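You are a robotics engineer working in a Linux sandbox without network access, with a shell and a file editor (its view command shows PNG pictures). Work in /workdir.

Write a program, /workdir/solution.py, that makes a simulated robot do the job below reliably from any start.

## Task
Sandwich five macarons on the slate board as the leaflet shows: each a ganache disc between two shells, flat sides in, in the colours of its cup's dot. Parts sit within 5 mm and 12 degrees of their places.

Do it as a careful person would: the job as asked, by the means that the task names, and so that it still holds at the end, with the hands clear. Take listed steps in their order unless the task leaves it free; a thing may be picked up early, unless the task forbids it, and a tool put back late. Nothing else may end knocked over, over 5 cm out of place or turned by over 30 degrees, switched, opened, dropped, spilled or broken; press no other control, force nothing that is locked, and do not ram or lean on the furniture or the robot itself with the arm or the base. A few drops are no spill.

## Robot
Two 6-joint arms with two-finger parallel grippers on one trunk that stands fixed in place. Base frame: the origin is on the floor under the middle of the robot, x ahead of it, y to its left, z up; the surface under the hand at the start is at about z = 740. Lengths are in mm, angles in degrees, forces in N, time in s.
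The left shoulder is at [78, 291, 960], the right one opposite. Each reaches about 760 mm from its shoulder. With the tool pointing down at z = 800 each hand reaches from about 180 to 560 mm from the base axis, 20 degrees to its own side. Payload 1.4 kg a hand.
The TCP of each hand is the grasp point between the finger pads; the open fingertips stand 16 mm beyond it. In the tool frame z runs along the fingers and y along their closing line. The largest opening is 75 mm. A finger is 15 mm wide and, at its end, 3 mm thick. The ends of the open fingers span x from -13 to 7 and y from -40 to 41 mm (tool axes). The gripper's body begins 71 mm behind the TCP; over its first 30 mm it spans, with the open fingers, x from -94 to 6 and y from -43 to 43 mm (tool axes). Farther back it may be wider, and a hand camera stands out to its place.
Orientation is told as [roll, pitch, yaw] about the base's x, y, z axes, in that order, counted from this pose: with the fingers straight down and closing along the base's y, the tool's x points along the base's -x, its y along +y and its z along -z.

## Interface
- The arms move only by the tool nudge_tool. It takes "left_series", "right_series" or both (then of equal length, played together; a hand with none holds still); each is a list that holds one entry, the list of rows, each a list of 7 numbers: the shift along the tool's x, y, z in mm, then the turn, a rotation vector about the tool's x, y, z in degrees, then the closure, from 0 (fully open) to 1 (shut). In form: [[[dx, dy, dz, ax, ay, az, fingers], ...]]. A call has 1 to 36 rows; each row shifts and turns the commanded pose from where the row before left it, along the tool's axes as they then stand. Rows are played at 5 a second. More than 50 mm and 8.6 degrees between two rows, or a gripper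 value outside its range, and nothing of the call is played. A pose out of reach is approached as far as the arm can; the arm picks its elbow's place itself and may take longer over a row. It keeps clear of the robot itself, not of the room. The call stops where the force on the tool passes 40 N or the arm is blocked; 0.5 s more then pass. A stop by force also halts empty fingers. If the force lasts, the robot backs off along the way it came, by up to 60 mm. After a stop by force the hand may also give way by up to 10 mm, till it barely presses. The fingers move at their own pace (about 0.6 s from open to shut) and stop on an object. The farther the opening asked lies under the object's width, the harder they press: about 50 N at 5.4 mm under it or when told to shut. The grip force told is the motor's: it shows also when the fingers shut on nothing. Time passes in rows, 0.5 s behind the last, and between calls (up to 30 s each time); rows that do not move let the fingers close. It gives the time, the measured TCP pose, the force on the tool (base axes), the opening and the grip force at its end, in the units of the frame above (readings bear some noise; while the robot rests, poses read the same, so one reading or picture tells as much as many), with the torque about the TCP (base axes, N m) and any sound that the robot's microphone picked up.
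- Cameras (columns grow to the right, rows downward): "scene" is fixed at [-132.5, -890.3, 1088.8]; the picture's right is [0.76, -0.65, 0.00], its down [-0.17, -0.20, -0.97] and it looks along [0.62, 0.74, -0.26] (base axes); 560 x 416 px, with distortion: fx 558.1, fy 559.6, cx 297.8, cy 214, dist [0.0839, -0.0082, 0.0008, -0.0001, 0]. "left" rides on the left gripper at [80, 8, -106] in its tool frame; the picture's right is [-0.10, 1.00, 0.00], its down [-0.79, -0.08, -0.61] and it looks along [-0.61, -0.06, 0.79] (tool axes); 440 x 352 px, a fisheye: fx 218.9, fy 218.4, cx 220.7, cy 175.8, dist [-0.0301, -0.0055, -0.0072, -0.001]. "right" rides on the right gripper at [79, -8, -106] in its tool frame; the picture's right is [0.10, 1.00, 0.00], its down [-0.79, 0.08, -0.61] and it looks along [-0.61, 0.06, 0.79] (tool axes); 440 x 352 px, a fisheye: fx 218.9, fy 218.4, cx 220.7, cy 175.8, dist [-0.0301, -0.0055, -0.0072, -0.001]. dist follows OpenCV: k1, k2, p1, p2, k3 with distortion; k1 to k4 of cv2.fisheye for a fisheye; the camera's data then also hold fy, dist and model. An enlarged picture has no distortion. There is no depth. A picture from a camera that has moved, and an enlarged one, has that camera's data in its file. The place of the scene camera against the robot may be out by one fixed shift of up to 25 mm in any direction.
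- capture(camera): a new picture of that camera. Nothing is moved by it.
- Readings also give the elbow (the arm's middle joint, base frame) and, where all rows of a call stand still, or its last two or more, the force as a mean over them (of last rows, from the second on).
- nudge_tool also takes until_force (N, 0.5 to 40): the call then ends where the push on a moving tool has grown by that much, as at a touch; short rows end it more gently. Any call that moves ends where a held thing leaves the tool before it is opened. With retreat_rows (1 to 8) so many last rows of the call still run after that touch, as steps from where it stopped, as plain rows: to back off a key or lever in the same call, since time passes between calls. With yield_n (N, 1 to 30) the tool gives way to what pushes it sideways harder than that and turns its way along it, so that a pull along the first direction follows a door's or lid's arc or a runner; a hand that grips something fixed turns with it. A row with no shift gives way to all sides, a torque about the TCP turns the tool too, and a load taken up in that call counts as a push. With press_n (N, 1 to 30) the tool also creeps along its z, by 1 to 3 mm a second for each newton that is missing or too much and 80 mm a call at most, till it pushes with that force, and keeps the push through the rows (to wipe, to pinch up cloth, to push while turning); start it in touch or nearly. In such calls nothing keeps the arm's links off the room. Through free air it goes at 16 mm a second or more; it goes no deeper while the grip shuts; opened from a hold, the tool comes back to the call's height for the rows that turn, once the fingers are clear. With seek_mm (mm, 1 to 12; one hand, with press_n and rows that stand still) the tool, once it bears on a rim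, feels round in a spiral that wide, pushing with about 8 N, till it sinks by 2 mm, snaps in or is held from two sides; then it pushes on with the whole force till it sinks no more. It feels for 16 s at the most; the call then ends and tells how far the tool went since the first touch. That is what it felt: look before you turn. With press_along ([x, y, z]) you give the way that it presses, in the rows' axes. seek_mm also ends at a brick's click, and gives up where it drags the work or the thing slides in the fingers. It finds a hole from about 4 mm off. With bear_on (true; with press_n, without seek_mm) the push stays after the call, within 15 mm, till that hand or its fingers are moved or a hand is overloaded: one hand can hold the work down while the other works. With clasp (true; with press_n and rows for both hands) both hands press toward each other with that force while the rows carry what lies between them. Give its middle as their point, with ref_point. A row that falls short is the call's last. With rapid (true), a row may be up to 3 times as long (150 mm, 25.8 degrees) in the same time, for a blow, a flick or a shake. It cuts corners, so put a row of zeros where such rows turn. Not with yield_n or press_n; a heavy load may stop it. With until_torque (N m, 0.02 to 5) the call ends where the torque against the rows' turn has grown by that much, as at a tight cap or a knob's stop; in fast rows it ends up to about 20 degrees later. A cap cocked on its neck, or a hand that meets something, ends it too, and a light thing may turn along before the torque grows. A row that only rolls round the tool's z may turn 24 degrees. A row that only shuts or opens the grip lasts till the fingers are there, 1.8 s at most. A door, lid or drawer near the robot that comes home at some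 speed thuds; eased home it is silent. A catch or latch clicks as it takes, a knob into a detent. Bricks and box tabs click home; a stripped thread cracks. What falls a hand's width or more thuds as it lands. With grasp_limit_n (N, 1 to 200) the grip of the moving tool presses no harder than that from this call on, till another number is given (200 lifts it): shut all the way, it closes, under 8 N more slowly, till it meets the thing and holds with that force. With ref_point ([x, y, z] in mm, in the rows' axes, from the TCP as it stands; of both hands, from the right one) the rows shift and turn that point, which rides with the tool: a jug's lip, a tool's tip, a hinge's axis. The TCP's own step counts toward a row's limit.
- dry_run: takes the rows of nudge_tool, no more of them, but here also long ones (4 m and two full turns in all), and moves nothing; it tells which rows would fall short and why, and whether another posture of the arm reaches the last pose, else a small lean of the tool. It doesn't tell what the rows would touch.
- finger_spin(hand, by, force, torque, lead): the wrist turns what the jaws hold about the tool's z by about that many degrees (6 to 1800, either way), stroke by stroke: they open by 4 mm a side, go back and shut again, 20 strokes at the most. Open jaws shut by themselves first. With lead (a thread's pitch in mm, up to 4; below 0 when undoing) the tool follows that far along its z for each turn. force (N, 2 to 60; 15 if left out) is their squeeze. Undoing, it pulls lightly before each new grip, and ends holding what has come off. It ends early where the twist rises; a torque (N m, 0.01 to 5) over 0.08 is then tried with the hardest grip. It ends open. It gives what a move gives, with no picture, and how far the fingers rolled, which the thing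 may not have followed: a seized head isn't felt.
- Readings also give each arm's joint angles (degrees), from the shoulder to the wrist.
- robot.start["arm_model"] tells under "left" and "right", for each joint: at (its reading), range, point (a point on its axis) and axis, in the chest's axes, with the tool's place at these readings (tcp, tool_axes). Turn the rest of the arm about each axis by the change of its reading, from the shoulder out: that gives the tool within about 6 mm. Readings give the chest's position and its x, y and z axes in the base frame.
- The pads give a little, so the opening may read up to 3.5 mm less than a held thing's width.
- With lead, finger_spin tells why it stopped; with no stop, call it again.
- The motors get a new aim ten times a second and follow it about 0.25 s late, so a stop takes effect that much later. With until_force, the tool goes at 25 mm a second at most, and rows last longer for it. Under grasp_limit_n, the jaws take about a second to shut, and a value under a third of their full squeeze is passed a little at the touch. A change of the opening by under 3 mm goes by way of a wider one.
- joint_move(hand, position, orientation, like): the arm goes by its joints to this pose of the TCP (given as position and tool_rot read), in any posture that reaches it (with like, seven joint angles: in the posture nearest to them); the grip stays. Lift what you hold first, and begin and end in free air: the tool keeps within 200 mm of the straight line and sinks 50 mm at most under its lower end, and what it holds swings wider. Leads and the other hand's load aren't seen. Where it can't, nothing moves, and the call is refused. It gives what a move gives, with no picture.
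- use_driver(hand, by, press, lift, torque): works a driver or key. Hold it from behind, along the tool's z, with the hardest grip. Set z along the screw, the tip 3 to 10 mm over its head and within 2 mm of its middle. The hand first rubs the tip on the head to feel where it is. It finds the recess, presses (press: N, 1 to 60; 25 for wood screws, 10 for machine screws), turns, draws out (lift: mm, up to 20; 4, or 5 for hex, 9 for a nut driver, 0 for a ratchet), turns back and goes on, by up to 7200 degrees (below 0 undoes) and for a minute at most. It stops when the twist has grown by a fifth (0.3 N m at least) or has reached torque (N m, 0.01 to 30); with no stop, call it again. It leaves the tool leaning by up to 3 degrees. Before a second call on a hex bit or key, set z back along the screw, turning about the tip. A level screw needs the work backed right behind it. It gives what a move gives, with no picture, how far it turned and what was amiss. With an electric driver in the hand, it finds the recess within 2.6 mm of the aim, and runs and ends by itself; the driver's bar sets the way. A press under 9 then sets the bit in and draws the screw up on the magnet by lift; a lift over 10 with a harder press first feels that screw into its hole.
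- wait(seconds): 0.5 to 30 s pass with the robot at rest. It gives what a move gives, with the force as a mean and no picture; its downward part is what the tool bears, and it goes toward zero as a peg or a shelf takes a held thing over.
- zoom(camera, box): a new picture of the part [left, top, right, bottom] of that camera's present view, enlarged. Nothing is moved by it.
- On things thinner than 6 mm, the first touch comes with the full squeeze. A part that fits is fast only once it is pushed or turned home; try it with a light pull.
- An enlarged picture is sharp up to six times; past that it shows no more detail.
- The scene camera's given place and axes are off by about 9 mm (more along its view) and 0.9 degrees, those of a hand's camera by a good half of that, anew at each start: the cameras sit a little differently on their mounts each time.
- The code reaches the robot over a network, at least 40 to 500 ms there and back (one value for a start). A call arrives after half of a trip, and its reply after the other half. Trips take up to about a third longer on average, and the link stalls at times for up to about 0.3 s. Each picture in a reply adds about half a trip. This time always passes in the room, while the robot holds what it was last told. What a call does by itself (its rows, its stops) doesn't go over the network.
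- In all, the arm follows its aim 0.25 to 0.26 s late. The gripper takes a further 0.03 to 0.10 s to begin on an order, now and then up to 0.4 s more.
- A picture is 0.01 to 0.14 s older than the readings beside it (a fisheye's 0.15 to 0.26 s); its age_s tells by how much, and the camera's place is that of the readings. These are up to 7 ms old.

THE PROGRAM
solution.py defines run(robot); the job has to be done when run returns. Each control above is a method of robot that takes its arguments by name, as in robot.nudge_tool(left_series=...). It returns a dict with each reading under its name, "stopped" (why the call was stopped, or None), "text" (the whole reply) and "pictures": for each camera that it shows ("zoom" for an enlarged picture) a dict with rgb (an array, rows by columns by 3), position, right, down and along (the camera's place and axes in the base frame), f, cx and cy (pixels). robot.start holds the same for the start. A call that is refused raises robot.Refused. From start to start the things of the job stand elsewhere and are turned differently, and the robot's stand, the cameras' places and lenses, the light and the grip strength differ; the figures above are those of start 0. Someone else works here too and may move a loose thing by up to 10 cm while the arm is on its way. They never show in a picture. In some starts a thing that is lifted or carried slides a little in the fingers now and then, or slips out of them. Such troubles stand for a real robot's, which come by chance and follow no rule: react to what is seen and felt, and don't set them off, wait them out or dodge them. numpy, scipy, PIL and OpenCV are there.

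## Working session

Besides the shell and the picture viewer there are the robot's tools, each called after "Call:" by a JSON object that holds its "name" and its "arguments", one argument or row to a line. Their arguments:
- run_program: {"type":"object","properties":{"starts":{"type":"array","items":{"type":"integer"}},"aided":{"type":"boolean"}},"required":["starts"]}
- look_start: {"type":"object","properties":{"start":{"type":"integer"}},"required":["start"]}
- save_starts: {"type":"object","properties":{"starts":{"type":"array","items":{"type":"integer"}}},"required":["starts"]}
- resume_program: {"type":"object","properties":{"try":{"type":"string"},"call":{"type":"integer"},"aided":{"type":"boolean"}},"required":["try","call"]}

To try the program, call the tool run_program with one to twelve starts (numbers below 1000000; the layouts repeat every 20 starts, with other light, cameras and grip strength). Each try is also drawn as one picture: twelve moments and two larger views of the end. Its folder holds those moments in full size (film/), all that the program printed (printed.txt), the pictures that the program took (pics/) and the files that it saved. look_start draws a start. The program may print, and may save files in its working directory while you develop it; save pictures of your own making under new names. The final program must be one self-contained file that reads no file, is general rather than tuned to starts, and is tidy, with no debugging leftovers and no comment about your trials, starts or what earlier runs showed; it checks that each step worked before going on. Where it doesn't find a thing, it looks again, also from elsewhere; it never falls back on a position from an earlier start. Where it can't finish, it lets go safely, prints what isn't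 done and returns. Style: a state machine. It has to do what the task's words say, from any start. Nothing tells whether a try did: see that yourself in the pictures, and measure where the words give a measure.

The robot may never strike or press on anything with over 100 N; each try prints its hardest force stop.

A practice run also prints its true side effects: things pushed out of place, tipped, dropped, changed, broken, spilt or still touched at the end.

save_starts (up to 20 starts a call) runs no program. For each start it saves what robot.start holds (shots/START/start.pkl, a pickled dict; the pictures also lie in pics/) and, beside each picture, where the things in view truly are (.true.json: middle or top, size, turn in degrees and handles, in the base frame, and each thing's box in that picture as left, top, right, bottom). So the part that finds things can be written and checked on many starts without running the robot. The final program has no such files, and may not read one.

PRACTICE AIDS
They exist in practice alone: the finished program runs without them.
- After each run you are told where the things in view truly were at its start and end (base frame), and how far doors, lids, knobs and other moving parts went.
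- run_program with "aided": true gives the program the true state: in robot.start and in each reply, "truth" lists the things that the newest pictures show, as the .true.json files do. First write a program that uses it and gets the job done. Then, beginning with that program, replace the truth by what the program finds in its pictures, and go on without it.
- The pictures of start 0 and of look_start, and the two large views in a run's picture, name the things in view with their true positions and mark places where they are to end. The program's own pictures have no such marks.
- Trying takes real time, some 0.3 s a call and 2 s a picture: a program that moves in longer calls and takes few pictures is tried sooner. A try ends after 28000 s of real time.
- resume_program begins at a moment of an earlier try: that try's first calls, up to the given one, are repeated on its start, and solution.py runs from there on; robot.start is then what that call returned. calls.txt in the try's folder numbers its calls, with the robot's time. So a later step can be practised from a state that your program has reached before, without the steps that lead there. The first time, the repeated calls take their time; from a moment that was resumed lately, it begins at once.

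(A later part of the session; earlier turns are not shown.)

```bash
cd /workdir; ls; wc -l src/*.py; cat src/a_head.py
```

```text
build.py
cal1.py
cal2.py
cal3.py
cal4.py
cal5.pkl
cal5.py
cal6.py
ds
ds2.py
dsl.py
ev.py
exp1.py
exp_base.py
f15.pkl
harness.py
kin.py
lib.py
log.txt
mont.py
moves.pkl
old
pics
pics.py
replay.py
runs
score.py
shots
show.py
solution.py
sp.pkl
src
start0
t1.py
t10.py
t11.py
t12.py
t13.py
t14.py
t15.py
t16.py
t17.py
t18.py
t19.py
t2.py
t20.py
t21.py
t22.py
t23.py
t24.py
t25.py
t26.py
t27.py
t28.py
t29.py
t3.py
t30.py
t31.py
t32.py
t33.py
t34.py
t35.py
t36.py
t37.py
t38.py
t39.py
t4.py
t5.py
t6.py
t7.py
t8.py
t9.py
tab.py
v
views.pkl
vis.py
x_dry.py
x_hunt.py
x_lag.py
  111 src/a_head.py
   93 src/b_geom.py
  366 src/c_vision.py
  135 src/d_calib.py
  132 src/e_hand.py
  370 src/f_scene.py
  165 src/g_plan.py
  422 src/h_job.py
 1794 total
"""Sandwich five macarons on the slate board.

The layers go on in the leaflet's order: all lower shells (flat side up), all
ganache discs, all upper shells (flat side down).  The hand cameras find the
things and calibrate the arms against them; every grasp and every placing is
aimed from a close picture and checked in another one.  A part that no single
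arm can bring to its cup is handed over on a free spot of its tray.

Units: mm, degrees, N.  Positions are in the base frame unless said otherwise.
"""
import itertools
from collections import Counter
from copy import copy
from dataclasses import dataclass, field, replace
from enum import Enum, auto

import cv2
import numpy as np
from scipy.optimize import linear_sum_assignment
from scipy.spatial.transform import Rotation

# ---------------------------------------------------------------- the things

TABLE_Z, TRAY_Z, SLATE_Z, RIM_Z = 740.0, 744.0, 753.9, 758.1
CUP_OFFSETS, DOT_OFFSET = 66.0 * np.arange(-2, 3), 39.8
BOARD_HALF_SIZE, BOARD_MIDDLE = (168.0, 43.0), -13.5        # the middle lies this far beside the cups' line
UP = np.array([0.0, 0.0, 1.0])


def lathe(profile):
    """Points on a body of revolution, from (height, radius) pairs."""
    turn = np.linspace(0, 2 * np.pi, 72, endpoint=False)
    return np.array([[r * np.cos(a), r * np.sin(a), z] for z, r in profile for a in turn])


SHELL_PROFILE = [(-5, 20.0), (-3, 20.65), (-0.5, 20.05), (1.5, 19.2), (3, 17.4), (4.2, 13.5), (5, 5)]
SHAPES = {
    'upper': lathe(SHELL_PROFILE),
    'lower': lathe([(-z, r) for z, r in SHELL_PROFILE]),
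    'ganache': lathe([(-4, 17.5), (-3.1, 18.7), (3.1, 18.7), (4, 17.5)]),
    'dot': lathe([(0, 12.55)]),
    'rim': lathe([(0, 24.35), (SLATE_Z - RIM_Z, 24.35)]),
}
# The lit tops; the flanks under them may be lost in shadow.
FACES = {**SHAPES, 'lower': lathe([(5, 19.85), (3.3, 20.45)]), 'ganache': lathe([(4, 17.5), (3.1, 18.7)]),
         'rim': lathe([(0, 24.35)])}

DIAMETER = {'disc': 39.5, 'upper': 41.0, 'lower': 41.0, 'ganache': 37.2, 'dot': 25.1, 'rim': 48.7}
USUAL_Z = {'disc': 749.0, 'dot': SLATE_Z, 'rim': RIM_Z}
HALF_HEIGHT = {'lower': 5.0, 'ganache': 4.0, 'upper': 5.0}
FLAT_UP = {'lower': 1, 'ganache': 0, 'upper': -1}
LAYERS = ['lower', 'ganache', 'upper']
STACK_Z = {'lower': 759.7, 'ganache': 768.4, 'upper': 777.6}    # middles of the parts in a cup

SHELL_COLOURS = {'green': (150, 188, 111), 'yellow': (217, 188, 81), 'purple': (159, 123, 178),
                 'blue': (107, 156, 190), 'brown': (121, 83, 58)}
GANACHE_COLOURS = {'mango': (240, 150, 58), 'vanilla': (228, 222, 205), 'caramel': (212, 165, 100),
                   'raspberry': (187, 56, 70), 'chocolate': (84, 63, 51)}
COLOURS = {**SHELL_COLOURS, **GANACHE_COLOURS}
# Hue range (degrees) and least saturations by which coloured discs are cut out of a picture.
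HUE_BANDS = [((6, 66), (0.24, 0.32, 0.42)), ((66, 145), (0.15, 0.25)), ((172, 228), (0.14, 0.22, 0.3, 0.37)),
             ((245, 320), (0.09, 0.16, 0.22)), ((325, 368), (0.4,))]
WHITE_LEVELS = (110, 130, 150, 170, 190, 210, 228, 243)
LEAST_AGREEMENT = 0.7

LEAFLET_HALF_WIDTH, LEAFLET_LENGTH, LEAFLET_LEAN = 210.0, 300.0, 30.0

# ----------------------------------------------------------------- the robot

CAMERA_MOUNT = {'left': np.array([79.5, 7.8, -106.3]), 'right': np.array([79.5, -7.8, -106.3])}
FINGERTIP = np.array([6.5, 0.0, 16.0])      # tool frame: between the near corners of the tips
FULL_OPENING = 75.3
GRIP_FORCE, TOUCH_FORCE, STOP_FORCE = 10, 4, 12
CLOSE_UP = [110, 70, 330, 246]              # part of a hand camera's view around the fingertips
# Corners of a finger and of the gripper's body (tool frame; a finger's y counts from its pad).
FINGER_ENDS = [np.array(corners, float) for corners in (
    [(6.5, 0, 16), (6.5, 3, 16), (-3.5, 0, 16), (-3.5, 3, 16), (6.5, 0, -12), (6.5, 7, -12), (-32, 0, -12)],
    [(6.5, 0, -12), (6.5, 7, -12), (-32, 0, -12), (6.5, 0, -66), (6.5, 28, -66), (-94, 0, -66), (-94, 24, -66)])]
GRIPPER_BODY = np.array([(x, y, z) for x in (6, -94) for y in (-62, 62) for z in (-62, -104)], float)
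# Balls (x, y, z, radius) that stand for a finger and for the rest of the hand when room is reckoned.
FINGER_BALLS = np.array([(4.5, 1.5, 14, 2), (-2, 1.5, 14, 2), (2, 3, 0, 4.5), (-14, 3, 2, 4),
                         (-3, 7, -25, 9), (-42, 7, -25, 9), (-80, 12, -62, 14)])
BODY_BALLS = np.array([(x, y, -82, 19) for x in (-8, -78) for y in (-46, 0, 46)] + [(82, 0, -110, 20)])
ARM_RADIUS = 50.0
LEAST_ELBOW, STEADY_ELBOW = 20.0, 40.0      # an arm stretched beyond the second is slow to settle
PLAY = np.array([0.03, 0.27, 0.12, 0.5, 0.45, 0.44])    # how far friction holds each joint behind its command
PLATFORM = np.array([-400, -500, 0]), np.array([168, 500, 856])     # the robot's own stand

# ------------------------------------------------------------------ the work

HOVER_Z = 805.0                                             # of the fingertips, between the places
TIP_HEIGHT = {'lower': 5.5, 'ganache': 1.8, 'upper': 1.2}   # of the fingertips over a held part's underside
GRIP_SPREAD = np.array([2.0, 0.7, 1.5])                     # of a held part's place in the fingers
HELD_LOOKS = 0.99                                           # of its size, as the fingers shade its edge
OPEN_BY = 13.0                                              # over a part's width
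PITCHES = np.arange(-10.0, 46, 5)
RELAY_COST = 2.5
AIM_WITHIN, GOOD_WITHIN, ALLOWED = 2.0, 3.0, 4.5            # of a part from its place

# Stances as fingertips' x, y, z, then yaw and pitch.
PARKS = {'left': (203, 505, 965, 55, 0), 'right': (265, -443, 965, -35, 0)}
FIRST_LOOKS = [(340, -400, 950, -15, 55), (290, -340, 890, -15, 15), (300, -250, 870, 15, 30), (270, -130, 890, 5, 5)]
# The other looks hold for a leaflet that stands at NEAR_LEAFLET, and are shifted with the real one.
NEAR_LEAFLET = np.array([450.0, -190.0, 0.0])
CLOSE_LOOKS = {
    'right': [(340, -20, 850, 45, 30), (310, -100, 850, -10, 10), (320, -250, 835, 20, 20),
              (300, -500, 850, -25, 10), (380, -490, 835, -20, 30)],
    'left': [(340, 270, 950, -5, 55), (330, 290, 845, -45, 30), (430, 170, 835, -10, 30), (290, 160, 850, -5, 10),
             (330, 40, 845, 10, 25), (300, -20, 855, -50, 20)]}
# Places from which the whole table is seen, counted from the leaflet.
TABLE_LOOKS = [(-150, 0), (-150, -170), (-140, -340), (-20, -340), (-150, 170), (-130, 350), (-10, 350)]
```

```bash
cd /workdir; cat src/h_job.py
```

```text
# ------------------------------------------------------------- state machine

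class State(Enum):
    SURVEY = auto()
    CHOOSE = auto()
    APPROACH = auto()
    GRASP = auto()
    CARRY = auto()
    AIM = auto()
    CLOSE_IN = auto()
    SET_DOWN = auto()
    RELEASE = auto()
    CHECK = auto()
    SEEK_PART = auto()
    SEEK_BOARD = auto()
    TURN_BACK = auto()
    INSPECT = auto()
    WIND_UP = auto()
    DONE = auto()


class Job:
    """Each state is a method that does one step, checks it and names the next state."""

    def __init__(self, robot):
        self.robot = robot
        self.right, self.left = Hand(robot, 'right'), Hand(robot, 'left')
        self.scene = Scene()
        self.planner = Planner(self.scene, [self.right, self.left])
        self.hand = None            # the one that is away from its parking place
        self.transfer = None
        self.yaw = 0.0
        self.grip = None            # the held part's middle from the fingertips, in tool axes
        self.origin = None          # where the held part lay
        self.tries = Counter()
        self.inspected = set()      # cups
        self.given_up = {}          # cup: why

    def run(self):
        state = State.SURVEY
        while state is not State.DONE:
            dbg('==', state.name, self.transfer and str(self.transfer.part))  #dbg
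            try:
                state = getattr(self, state.name.lower())()
            except self.robot.Refused as refusal:
                print(f'The robot refused a call: {refusal}')
                state = State.DONE if state is State.WIND_UP else State.WIND_UP
        self.report()

    def report(self):
        if not self.scene.parts:
            print('Not done: the board and the parts were not found.')
        for part in self.scene.parts:
            if not part.placed:
                print(f'Not done: the {part} is not in its place; {self.given_up.get(part.cup, "the work broke off")}.')

    # -- helpers

    @property
    def part(self):
        return self.transfer.part

    def too_often(self, what, limit):
        """Counts a try at something and tells whether it was one too many."""
        self.tries[what] += 1
        return self.tries[what] > limit

    def give_up(self, part, why):
        self.given_up[part.cup] = f'the {part} {why}'
        return State.CHOOSE

    def travel(self, goal):
        """Go to a stance by a free way.  If that fails, the planner will shun the stance."""
        route = self.planner.route(self.hand, goal, self.transfer and self.part)
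        if route is not None and self.hand.move(route):
            return True
        self.planner.failed.append((self.hand, goal))
        return False

    def take_turn(self, hand):
        """Park the other hand before this one works."""
        if self.hand not in (None, hand):
            self.hand.set_opening(FULL_OPENING)
            if not (self.scene.parts and self.travel(self.hand.park)):
                self.hand.move([self.hand.stance().at(self.hand.park.tip[2]), self.hand.park])
        self.hand = hand

    def rise(self):
        stance = self.hand.stance()
        return stance.tip[2] > HOVER_Z - 5 or self.hand.move([stance.at(HOVER_Z)], pace=0.5)

    def try_otherwise(self, stance, state):
        """Back away from a stance that didn't serve, and shun it from now on."""
        self.planner.failed.append((self.hand, stance))
        self.rise()
        return state

    def holds_part(self):
        return self.hand.closure == 1 and -6 < self.hand.opening - DIAMETER[self.part.kind] < 3

    def lost_part(self):
        """The fingers are empty; the part lies somewhere below them."""
        self.grip = None
        self.part.centre = at_height(self.hand.pose()[0], TRAY_Z + HALF_HEIGHT[self.part.kind])
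        self.inspected.clear()
        return State.SEEK_PART

    def goal(self):
        return self.scene.place_of(self.part) if self.transfer.spot is None else self.transfer.spot

    def grasp_stance(self):
        pitch = self.transfer.pitch
        return Stance(grasp_tip(self.part.kind, self.part.centre, self.yaw, pitch), self.yaw, pitch)

    def release_stance(self, above):
        pitch = self.transfer.pitch
        return Stance(self.goal() + above * UP - attitude(self.yaw, pitch) @ self.grip, self.yaw, pitch)

    def held_centre(self):
        tip, rot = self.hand.pose()
        return tip + rot @ self.grip

    def observe(self, close_up=True):
        """Take a picture; gives it, the loose parts that it confirms and whether it confirms the board."""
        view = self.hand.look(close_up)
        if self.grip is not None:
            self.part.centre = self.held_centre()
        return view, *self.scene.observe(self.hand, view)

    def sight_held(self, view):
        """The held part's sighting; it may have slid in the fingers."""
        view.block_out()
        rot, expected = self.hand.pose()[1], self.held_centre()
        for slide in (0, 5, -5, 10):
            sighting = fit_part(view, self.part.kind, expected + rot @ [-slide, 0, 0], 5)
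            if sighting and sighting.share > 0.33 and sighting.agreement > 0.65:
                dbg('  held', self.grip, 'miss', rot.T @ (sighting.centre(view) - expected), '%.2f %.2f' % (sighting.share, sighting.agreement), slide)  #dbg
                return replace(sighting, local=sighting.local * HELD_LOOKS)
        dbg('  held: not seen')  #dbg
        return None

    def measure_grip(self, view):
        """Weigh where the part is seen in the fingers against where it was thought to be; gives the sighting."""
        sighting = self.sight_held(view)
        if sighting is not None:
            rot = self.hand.pose()[1]
            weights = sighting.weights @ view.rot.T @ rot
            normal, miss = weights.T @ weights, (sighting.centre(view) - self.held_centre()) @ rot
            self.grip = self.grip + np.linalg.solve(normal + np.diag(1 / GRIP_SPREAD ** 2), normal @ miss)
        return sighting

    # -- states

    def survey(self):
        """Look round with both hands, calibrate them, and find the leaflet, the board and the parts."""
        if self.too_often('survey', 3):
            return State.WIND_UP
        scene, hands = self.scene, (self.right, self.left)
        elsewhere = (self.tries['survey'] - 1) * np.array([-15.0, 25.0, 15.0])
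        scene.cups, scene.parts = [], []
        self.take_turn(self.left)
        self.look_round(self.right, FIRST_LOOKS, elsewhere)
        self.register((0.3, 0.2))
        scene.leaflet = find_leaflet(self.right.model.survey)
        if scene.leaflet is None:
            return State.SURVEY
        for hand in hands:
            self.look_round(hand, CLOSE_LOOKS[hand.side], elsewhere + (scene.leaflet.centre - NEAR_LEAFLET) * [1, 0.6, 0])
        things = self.register((0.3, 0.2, 0.15))
        views = self.right.model.survey + self.left.model.survey
        if any(hand.model.fingertips is None for hand in hands) or not scene.read_board(things, views):
            return State.SURVEY
        if len(scene.find_parts(things, scene.parts)) < len(scene.parts) and self.tries['survey'] < 2:
            return State.SURVEY
        for reach in (7, 4, 3):
            for view in views:
                scene.sight(view, reach)
            for hand in hands:
                hand.model.solve((10, 5, 3, 3))
            scene.adopt_marks()
        scene.leaflet = find_leaflet(self.right.model.survey) or scene.leaflet
        dbg([(c.shell, c.ganache) for c in scene.cups], scene.board, [h.model.flaws for h in hands])  #dbg
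        return State.CHOOSE

    def look_round(self, hand, stances, shift):
        self.take_turn(hand)
        model = hand.model
        for numbers in stances:
            stance = stance_of(*numbers)
            hand.move([replace(stance, tip=stance.tip + shift)], rest=2)
            model.survey.append(hand.look())
            if stance.pitch >= 25:
                model.survey.append(hand.look(close_up=True))
        close_ups = [view for view in model.survey if view.fisheye is None]
        model.fingertips = find_fingertips(close_ups, model.mount_pos, model.mount_rot)

    def register(self, slacks):
        """Calibrate both hands roughly from the round things in their pictures; gives those things."""
        views = self.right.model.survey + self.left.model.survey
        for slack in slacks:
            for view in views:
                view.block_out()
            things = gather(views, slack)
            self.right.model.solve()
            self.left.model.solve()
        return things

    def choose(self):
        """Take the lowest layer that isn't complete, and in it the part that is easiest to bring."""
        waiting = [part for part in self.scene.parts if not part.placed and part.cup not in self.given_up]
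        if not waiting:
            return State.INSPECT
        layer = [part for part in waiting if part.kind == waiting[0].kind]
        transfers = [self.planner.transfer(part) for part in layer if part.centre is not None]
        transfers = [transfer for transfer in transfers if transfer is not None]
        if not transfers:
            return self.give_up(layer[0], 'was not found' if layer[0].centre is None else 'is out of reach')
        last = self.transfer and self.part
        transfer = min(transfers, key=lambda t: t.cost + (t.hand is not self.hand) - 2 * (t.part is last))
        dbg('  plan', transfer.part, transfer.hand.side, transfer.pitch, transfer.spot, transfer.cost)  #dbg
        if self.too_often(transfer.part, 10):
            return self.give_up(transfer.part, 'could not be brought there')
        self.take_turn(transfer.hand)
        self.transfer = transfer
        return State.APPROACH

    def approach(self):
        """Bring the open fingers just over the part, looking at it on the way down."""
        hand, part = self.hand, self.part
        self.yaw = self.planner.best_yaw(hand, part, part.centre, self.transfer.pitch)
        hand.set_opening(DIAMETER[part.kind] + OPEN_BY)
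        if self.yaw is None or not self.travel(self.grasp_stance().at(HOVER_Z)):
            return State.CHOOSE
        if part not in self.observe()[1]:
            return self.try_otherwise(self.grasp_stance(), State.SEEK_PART)
        if norm(part.centre - self.scene.place_of(part)) < GOOD_WITHIN:
            return State.CHECK
        over = self.grasp_stance().at(part.centre[2] + viewing_height(self.transfer.pitch))
        if not hand.move([over], pace=0.4):
            return self.try_otherwise(over, State.CHOOSE)
        if part not in self.observe()[1]:
            return self.try_otherwise(over, State.SEEK_PART)
        twin, wanted = self.scene.twin_of(part), FLAT_UP[part.kind]
        if wanted * part.flat < max(wanted * twin.flat if twin else 0, 0) - 0.4:
            self.rise()
            if twin is None:
                return self.give_up(part, 'lies the wrong side up')
            part.swap_with(twin)
            return State.CHOOSE
        return State.GRASP

    def grasp(self):
        """Go down round the part, shut gently and lift it."""
        hand, part, stance = self.hand, self.part, self.grasp_stance()
        hand.ease_down(stance)
        miss = hand.pose()[0] - stance.tip
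        if norm(miss[:2]) > 3.5 or miss[2] > 3:
            return self.try_otherwise(stance, State.CHOOSE)
        hand.grip(0)
        if not self.holds_part():
            hand.grip(DIAMETER[part.kind] + OPEN_BY)
            return State.SEEK_PART
        tip, rot = hand.pose()
        self.grip, self.origin, part.mark = (part.centre - tip) @ rot * [1, 0, 1], part.centre, None
        if abs(part.centre[2] - HALF_HEIGHT[part.kind] - TRAY_Z) < 1:
            self.scene.free_spots.append(at_height(part.centre, TRAY_Z))
        return State.CARRY

    def carry(self):
        """Lift the part and bring it over its goal."""
        self.rise()
        self.yaw = self.planner.best_yaw(self.hand, self.part, self.goal(), self.transfer.pitch)
        arrived = self.holds_part() and self.yaw is not None and self.travel(self.release_stance(0).at(HOVER_Z))
        if not self.holds_part():
            return self.lost_part()
        if not arrived:
            return State.TURN_BACK if self.yaw is None or self.too_often(('carry', self.part), 3) else State.CARRY
        return State.AIM

    def aim(self):
        """See the goal, what already lies there, and the part in the fingers."""
        view, _, board_seen = self.observe()
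        if self.transfer.spot is None:
            if not board_seen:
                return State.SEEK_BOARD
            stack = self.part.cup.stack
            if stack and not self.scene.lies_right(view, stack[-1]) and not self.too_often(('below', self.part), 1):
                below = stack.pop()
                below.put_at(below.centre)
                return State.TURN_BACK
        self.measure_grip(view)
        return State.CLOSE_IN

    def close_in(self):
        """Bring the part just over its goal, and see both once more."""
        over = self.release_stance(viewing_height(self.transfer.pitch))
        arrived = self.hand.move([over], pace=0.4)
        if not self.holds_part():
            return self.lost_part()
        if not arrived:
            return self.try_otherwise(over, State.TURN_BACK if self.too_often(('carry', self.part), 3) else State.CARRY)
        view, _, board_seen = self.observe()
        self.measure_grip(view)
        return State.SET_DOWN if board_seen or self.transfer.spot is not None else State.SEEK_BOARD

    def set_down(self):
        """Lower the part till it rests, and see whether it rests in the right place; if not, lift it a little."""
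        hand, part = self.hand, self.part
        hand.ease_down(self.release_stance(0), heights=(4, 1, -1, -2))
        if not self.holds_part():
            return self.lost_part()
        view, _, board_seen = self.observe()
        sighting, centre, goal = self.measure_grip(view), self.held_centre(), self.goal()
        tip, rot = hand.pose()
        on_rim = self.transfer.spot is None and tip[2] < RIM_Z + 1.5       # the fingertips may have landed first
        if sighting is not None:
            centre = sighting.centre_at(view, max(goal[2], centre[2]) if on_rim else goal[2])[0]
        dbg('  rests', centre - goal, 'by grip', self.held_centre() - goal, board_seen, on_rim, true_offset(part))  #dbg
        part.centre = at_height(centre, goal[2])
        if self.transfer.spot is not None or gap(centre, goal) < AIM_WITHIN or self.too_often(('set', part), 2):
            return State.RELEASE
        self.grip = (centre - tip) @ rot
        hand.move([hand.stance().at(tip[2] + 14)], pace=0.4)
        return State.CLOSE_IN

    def release(self):
        """Open and lift the empty fingers."""
        self.hand.grip(DIAMETER[self.part.kind] + 10)
        self.grip = None
        self.part.put_at(self.part.centre)
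        self.rise()
        return State.CHECK

    def check(self):
        """See that the part lies where it should; if not, it counts as loose again."""
        part = self.part
        _, seen, board_seen = self.observe()
        if part not in seen:
            return State.SEEK_PART
        if self.transfer.spot is not None:
            return State.CHOOSE
        if not board_seen:
            return State.SEEK_BOARD
        off = gap(part.centre, self.scene.place_of(part))
        dbg('  check', part.centre - self.scene.place_of(part), part.flat, true_offset(part))  #dbg
        if off < GOOD_WITHIN or off < ALLOWED and self.too_often(('mend', part), 2):
            part.mark = None
            part.cup.stack.append(part)
        return State.CHOOSE

    def seek_part(self):
        """Look for a part that isn't where it was thought to be, from one place after another."""
        scene, part = self.scene, self.part
        self.rise()
        self.hand.set_opening(FULL_OPENING)
        for hand, stance in self.planner.lookouts(part.centre, self.hand):
            self.take_turn(hand)
            self.travel(stance)
            view, seen, board_seen = self.observe(close_up=False)
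            if not board_seen:
                scene.find_board(view)
            if part in seen or scene.find_strays(view, seen, part):
                return State.CHOOSE
        return self.give_up(part, 'was lost from sight')

    def seek_board(self):
        """Look for the board, which isn't where it was thought to be."""
        hand, holding = self.hand, self.grip is not None
        self.rise()
        if not self.too_often(('board', self.part), 4):
            for other, stance in self.planner.lookouts(self.scene.place_of(self.part), hand):
                if holding and other is not hand:
                    continue
                self.take_turn(other)
                self.travel(replace(stance, pitch=self.transfer.pitch) if holding else stance)
                if holding and not self.holds_part():
                    return self.lost_part()
                if self.scene.find_board(other.look()):
                    return State.CARRY if holding else State.SEEK_PART
        self.give_up(self.part, 'could not be aimed at its cup')
        return State.TURN_BACK if holding else State.CHOOSE

    def turn_back(self):
        """The goal can't be had with this hold: bring the part back to where it lay."""
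        if self.transfer.spot is self.origin:
            return State.WIND_UP
        self.transfer.spot = self.origin
        self.tries['carry', self.part] = 0
        return State.CARRY

    def inspect(self):
        """Look once more at the top of every stack."""
        cup = next((cup for cup in self.scene.cups if cup not in self.inspected and cup not in self.given_up), None)
        if cup is None:
            return State.WIND_UP
        self.inspected.add(cup)
        transfer = self.planner.transfer(cup.stack[-1])
        if transfer is None:
            return State.INSPECT
        self.take_turn(transfer.hand)
        self.transfer = replace(transfer, spot=None)
        self.yaw = self.planner.best_yaw(self.hand, self.part, self.part.centre, transfer.pitch)
        if not self.travel(self.grasp_stance().at(HOVER_Z + 15)):
            return State.INSPECT
        cup.stack.pop().put_at(self.part.centre)
        return State.CHECK

    def wind_up(self):
        """Put down what is still held, and park."""
        if self.grip is not None and self.holds_part():
            self.hand.ease_down(self.hand.stance().at(TABLE_Z))
            self.hand.grip(DIAMETER[self.part.kind] + 10)
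        if self.hand is not None:
            self.rise()
            self.take_turn(None)
        return State.DONE


def run(robot):
    Job(robot).run()
```

```bash
cd /workdir; cat src/e_hand.py; cat t26.py; cat score.py; cat lib.py; cat harness.py
```

```text
# --------------------------------------------------------------------- hands

@dataclass
class Stance:
    """Where the fingertips are, which way the hand faces and how far its fingers lean forward."""
    tip: np.ndarray
    yaw: float
    pitch: float

    @property
    def rot(self):
        return attitude(self.yaw, self.pitch)

    def at(self, z):
        return Stance(at_height(self.tip, z), self.yaw, self.pitch)


def stance_of(x, y, z, yaw, pitch):
    return Stance(np.array([x, y, z], float), yaw, pitch)


def camera_axes(picture):
    return Rotation.from_matrix(np.array([picture['right'], picture['down'], picture['along']]).T).as_matrix()


class Hand:
    """One arm with its gripper and its camera."""

    def __init__(self, robot, side):
        self.robot, self.side = robot, side
        self.chain = Chain(robot.start['arm_model'][side], np.array(robot.start['chest position']))
        self.closure = 0.0
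        self.lag = np.zeros(6)      # of the joints behind their commands
        self._note(robot.start)
        picture = robot.start['pictures'][side]
        self.camera_bias = picture['position'] - (self.read_pos + self.read_rot @ CAMERA_MOUNT[side])
        self.model = Calibration(self.chain, CAMERA_MOUNT[side], self.read_rot.T @ camera_axes(picture),
                                 leads=side == 'right')
        self.park = stance_of(*PARKS[side])
        self.park_angles = self.chain.inverse(self.park.tip, self.park.rot)[0]

    def _note(self, reply):
        self.read_pos = np.array(reply[f'{self.side}_position'], float)
        self.read_rot = Rotation.from_euler('xyz', reply[f'{self.side}_tool_rot'], degrees=True).as_matrix() @ TOOL_DOWN
        self.opening = reply[f'{self.side}_grip_width']
        self.support = reply[f'{self.side}_wrist_force'][2]

    def angles(self):
        return self.chain.inverse(self.read_pos, self.read_rot)[0]

    def pose(self):
        """The true place of the fingertips and the true tool axes."""
        return self.model.fingertip_pose(self.angles())

    def stance(self):
        tip, rot = self.pose()
        yaw = bearing(np.cross(rot[:, 1], UP))
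        return Stance(tip, yaw, float(np.degrees(np.arctan2(rot[:, 2] @ heading(yaw), -rot[2, 2]))))

    def _play(self, rows, **options):
        """Play rows; False if they were stopped or fell short."""
        for first in range(0, len(rows), 36):
            series = [[[*map(float, row), self.closure] for row in rows[first:first + 36]]]
            reply = self.robot.nudge_tool(**{f'{self.side}_series': series}, **options)
            self._note(reply)
            dbg(' move', self.side[0], len(rows), options, 't', reply['clock'], 'F', reply[f'{self.side}_wrist_force'], 'w', self.opening, reply[f'{self.side}_grasp_force'], reply['stopped'] or '', [k for k in reply if 'reach' in k] or '')  #dbg
            if reply['stopped'] or any('out of reach' in key for key in reply):
                return False
        return True

    def _arrival(self, q, stance):
        """The joint angles at a stance, coming straight from the angles q; notes how the joints will lag there."""
        start_pos, start_rot = self.chain.forward(q)[:2]
        pos, rot = self.model.readings_for(stance.tip, stance.rot)
        share = np.array([[0.5], [0.8], [0.95], [1.0]])
        path = self.chain.inverse(start_pos + (pos - start_pos) * share,
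                                  turn(rotvec(rot @ start_rot.T) * share) @ start_rot)[0]
        for step in np.diff([q, *path], axis=0):
            self.lag = np.clip(self.lag - 4 * step, -PLAY, PLAY)
        return path[-1]

    def move(self, stances, pace=1.0, rest=1, **options):
        """Go through these stances on straight lines, easing in and out at each; False if stopped on the way."""
        rows, q = [], self.angles()
        elbow = q[2]
        for stance in stances:
            pos, rot = self.chain.forward(q - self.lag)[:2]
            q = self._arrival(q, stance)
            goal_pos, goal_rot = self.chain.forward(q - self.lag)[:2]
            shift, twist = rot.T @ (goal_pos - pos), rotvec(rot.T @ goal_rot)
            count = int(np.ceil(1.5 * max(norm(shift) / 48, norm(twist) / 8.4, 0.01) / pace))
            share = np.linspace(0, 1, count + 1)
            share = share ** 2 * (3 - 2 * share)
            rows += [np.r_[turn(twist * a).T @ shift, twist] * (b - a) for a, b in zip(share, share[1:])]
        if min(elbow, q[2]) < STEADY_ELBOW and abs(q[2] - elbow) > 2:
            rest += 13
        done = self._play(rows + [np.zeros(6)] * rest, **options)
        self.lag = np.clip(self.lag + 0.35 * (self.angles() - q), -PLAY, PLAY) if done else np.zeros(6)
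        dbg('   to', stance.tip, round(stance.yaw), round(stance.pitch), 'miss', self.pose()[0] - stance.tip)  #dbg
        return done

    def ease_down(self, stance, heights=(4, 1, 0)):
        """Go down through these heights over a stance, each step making up for the last; a touch ends it."""
        in_air = self.support
        for above in heights:
            step = stance.at(stance.tip[2] + above)
            if self.pose()[0][2] > step.tip[2] + 0.7:
                stopped = not self.move([step], 0.2, until_force=STOP_FORCE)
                if stopped or above < 2 and self.support > in_air + TOUCH_FORCE:
                    return

    def set_opening(self, width):
        """The fingers go to this width with the next move."""
        self.closure = float(np.clip(1 - width / FULL_OPENING, 0, 1))

    def grip(self, width):
        self.set_opening(width)
        self._play([np.zeros(6)] * 2, grasp_limit_n=GRIP_FORCE)

    def look(self, close_up=False):
        if close_up:
            picture = self.robot.zoom(camera=self.side, box=CLOSE_UP)['pictures']['zoom']
        else:
            picture = self.robot.capture(camera=self.side)['pictures'][self.side]
        self.read_rot = camera_axes(picture) @ self.model.mount_rot.T
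        self.read_pos = picture['position'] - self.camera_bias - self.read_rot @ self.model.mount_pos
        view = View(picture, self.angles(), self.opening)
        self.model.place(view)
        view.block_out()
        return view
from lib import *
np.set_printoptions(precision=1)
def story(run,pat,kinds=('AIM','SET_DOWN','CHECK','RELEASE')):
    R=records(run); st=None
    for l in open(f'runs/{run}/log.txt'):
        if l.startswith('=='): st=l.split(); continue
        if st is None or pat not in ' '.join(st[2:]) or st[1] not in kinds: continue
        if l.startswith(' pic'):
            n=int(l.split()[1]); T=R[n][2]['truth']; B=[t for t in T if 'slate' in t['name']]
            if not B: continue
            M=Mark(at_height(B[0]['centre'],0),B[0]['yaw']); me=min((t for t in T if t['name'].startswith(st[2])),key=lambda t:gap(t['centre'],M.centre),default=None)
            if me: print(st[1],n,[(t['name'][:5],t['centre'],t['tilt']) for t in T if t['size'][0]<50 and gap(t['centre'],me['centre'])<25])
        elif st[1]!='AIM' and not l.startswith(('  obs','  board')): print('   ',l.rstrip()[:120].replace("{'until_force': 12}",''))
story(sys.argv[1],sys.argv[2])
# per part: true offset at each stage (aided runs)
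from lib import *
import re
np.set_printoptions(precision=1)
def nums(s): return np.array([float(x) for x in re.findall(r'-?\d+\.?\d*',s)])
def offsets(T):
    B=[t for t in T if 'slate' in t['name']]
    if not B: return {}
    M=Mark(at_height(B[0]['centre'],0),B[0]['yaw']); o={}
    for t in T:
        if t['size'][0]<50 and 755<t['centre'][2]<781:
            k='g' if 'ganache' in t['name'] else 'l' if t['tilt']>90 else 'u'
            pl=min((on_mark(M,np.array([x,13.5,0])) for x in CUP_OFFSETS),key=lambda c:gap(c,t['centre']))
            if gap(pl,t['centre'])<25: o[t['name'].split()[0],k]=(np.array(t['centre'])-pl,min(t['tilt'],180-t['tilt']))
    return o
PAIR=dict(green='chocolate',yellow='mango',purple='vanilla',brown='caramel',blue='raspberry')
if __name__=='__main__':
  for run in sys.argv[1:]:
    R=records(run); last={}; first={}; st=None
    for l in open(f'runs/{run}/log.txt'):
        if l.startswith('=='): st=l.split()
        elif l.startswith(' pic'):
            o=offsets(R[int(l.split()[1])][2]['truth']); last.update(o)
            if st[1]=='CHECK' and (st[2],st[3][0]) in o: first.setdefault((st[2],st[3][0]),o[st[2],st[3][0]])
    f=lambda D,k:'%.1f'%norm(D[k][0][:2]) if k in D else ' - '
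    print(run[4:].ljust(8),' | '.join(' '.join(k[1]+f(first,k)+'>'+f(last,k) for k in((s,'l'),(g,'g'),(s,'u'))) for s,g in PAIR.items()))
import pickle,glob,sys,json,time
exec(''.join(open(f).read() for f in sorted(glob.glob('/workdir/src/*.py'))))
from mont import mont
np.set_printoptions(suppress=True,linewidth=200,precision=2)
def raw_view(pic,side,R=None,p=None,opening=75.):
    v=View(pic,None,opening); Rc=Rotation.from_matrix(np.array([pic['right'],pic['down'],pic['along']]).T).as_matrix()
    v.rot=Rc if R is None else R; v.pos=np.array(pic['position']) if p is None else p
    s=1 if side=='left' else -1
    Rm=Rotation.from_matrix(np.array([[-0.098*s,0.995,0],[-0.787,-0.078*s,-0.612],[-0.609,-0.06*s,0.791]]).T).as_matrix()
    Rt=v.rot@Rm.T; pt=v.pos-Rt@CAMERA_MOUNT[side]; v.Rm=Rm
    v.gripper=[pt+((c+[0,opening/2,0])*[1,sg,1])@Rt.T for c in FINGER_ENDS for sg in(1,-1)]+[pt+GRIPPER_BODY@Rt.T]
    v.block_out(); return v
def dbg(*a):
    if VERBOSE: print(*a)
VERBOSE=False
TRUTH=[]
def records(run):
    f=open(f'/workdir/runs/{run}/rec.pkl','rb'); o=[]
    while True:
        try: o.append(pickle.load(f))
        except EOFError: return o
class Stub:
    class Refused(Exception): pass
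    def __init__(s,start): s.start=start
def start_of(n): return pickle.load(open(f'/workdir/shots/{n}/start.pkl','rb'))
def true_offset(p): return ''
class Replay:
    class Refused(Exception): pass
    def __init__(s,R): s.R=R; s.start=R[0][2]; s.n=0
    def __getattr__(s,name):
        def call(**kw):
            s.n+=1; assert s.R[s.n][0]==name,(s.n,name,s.R[s.n][0]); return s.R[s.n][2]
        return call


# ---- development harness
import pickle as _pickle, time as _time, traceback as _tb
np.set_printoptions(suppress=True, linewidth=200, precision=1)
_LOG = open('log.txt', 'w'); _REC = []
def dbg(*a):
    print(*a, file=_LOG); _LOG.flush()
class Recorder:
    def __init__(s, robot):
        s.robot, s.start, s.Refused = robot, robot.start, robot.Refused
        s.f = open('rec.pkl', 'wb'); _pickle.dump(('start', {}, robot.start), s.f); s.n = 0
    def __getattr__(s, name):
        def call(**kw):
            r = getattr(s.robot, name)(**kw); s.n += 1
            _pickle.dump((name, kw, r), s.f); s.f.flush()
            if r.get('pictures'):
                dbg(' pic', s.n, name, kw.get('camera'))
                TRUTH[:] = r.get('truth') or []
            return r
        return call
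TRUTH = []
def true_offset(part):
    B = [t for t in TRUTH if 'slate' in t['name']]
    if not B: return ''
    place = on_mark(Mark(at_height(B[0]['centre'], 0), B[0]['yaw']), np.array([part.cup.offset, 13.5, STACK_Z[part.kind]]))
    T = sorted((t for t in TRUTH if t['name'].startswith(part.name)), key=lambda t: norm(t['centre'] - place))
    return 'TRUE', T and (T[0]['centre'] - place, T[0]['tilt'])
_run = run
def run(robot):
    t0 = _time.time(); c0 = _time.process_time()
    try:
        _run(Recorder(robot))
    except Exception:
        dbg(_tb.format_exc()); print(_tb.format_exc()[-600:])
    dbg('real', _time.time() - t0, 'cpu', _time.process_time() - c0, 'ended', _time.ctime())
```

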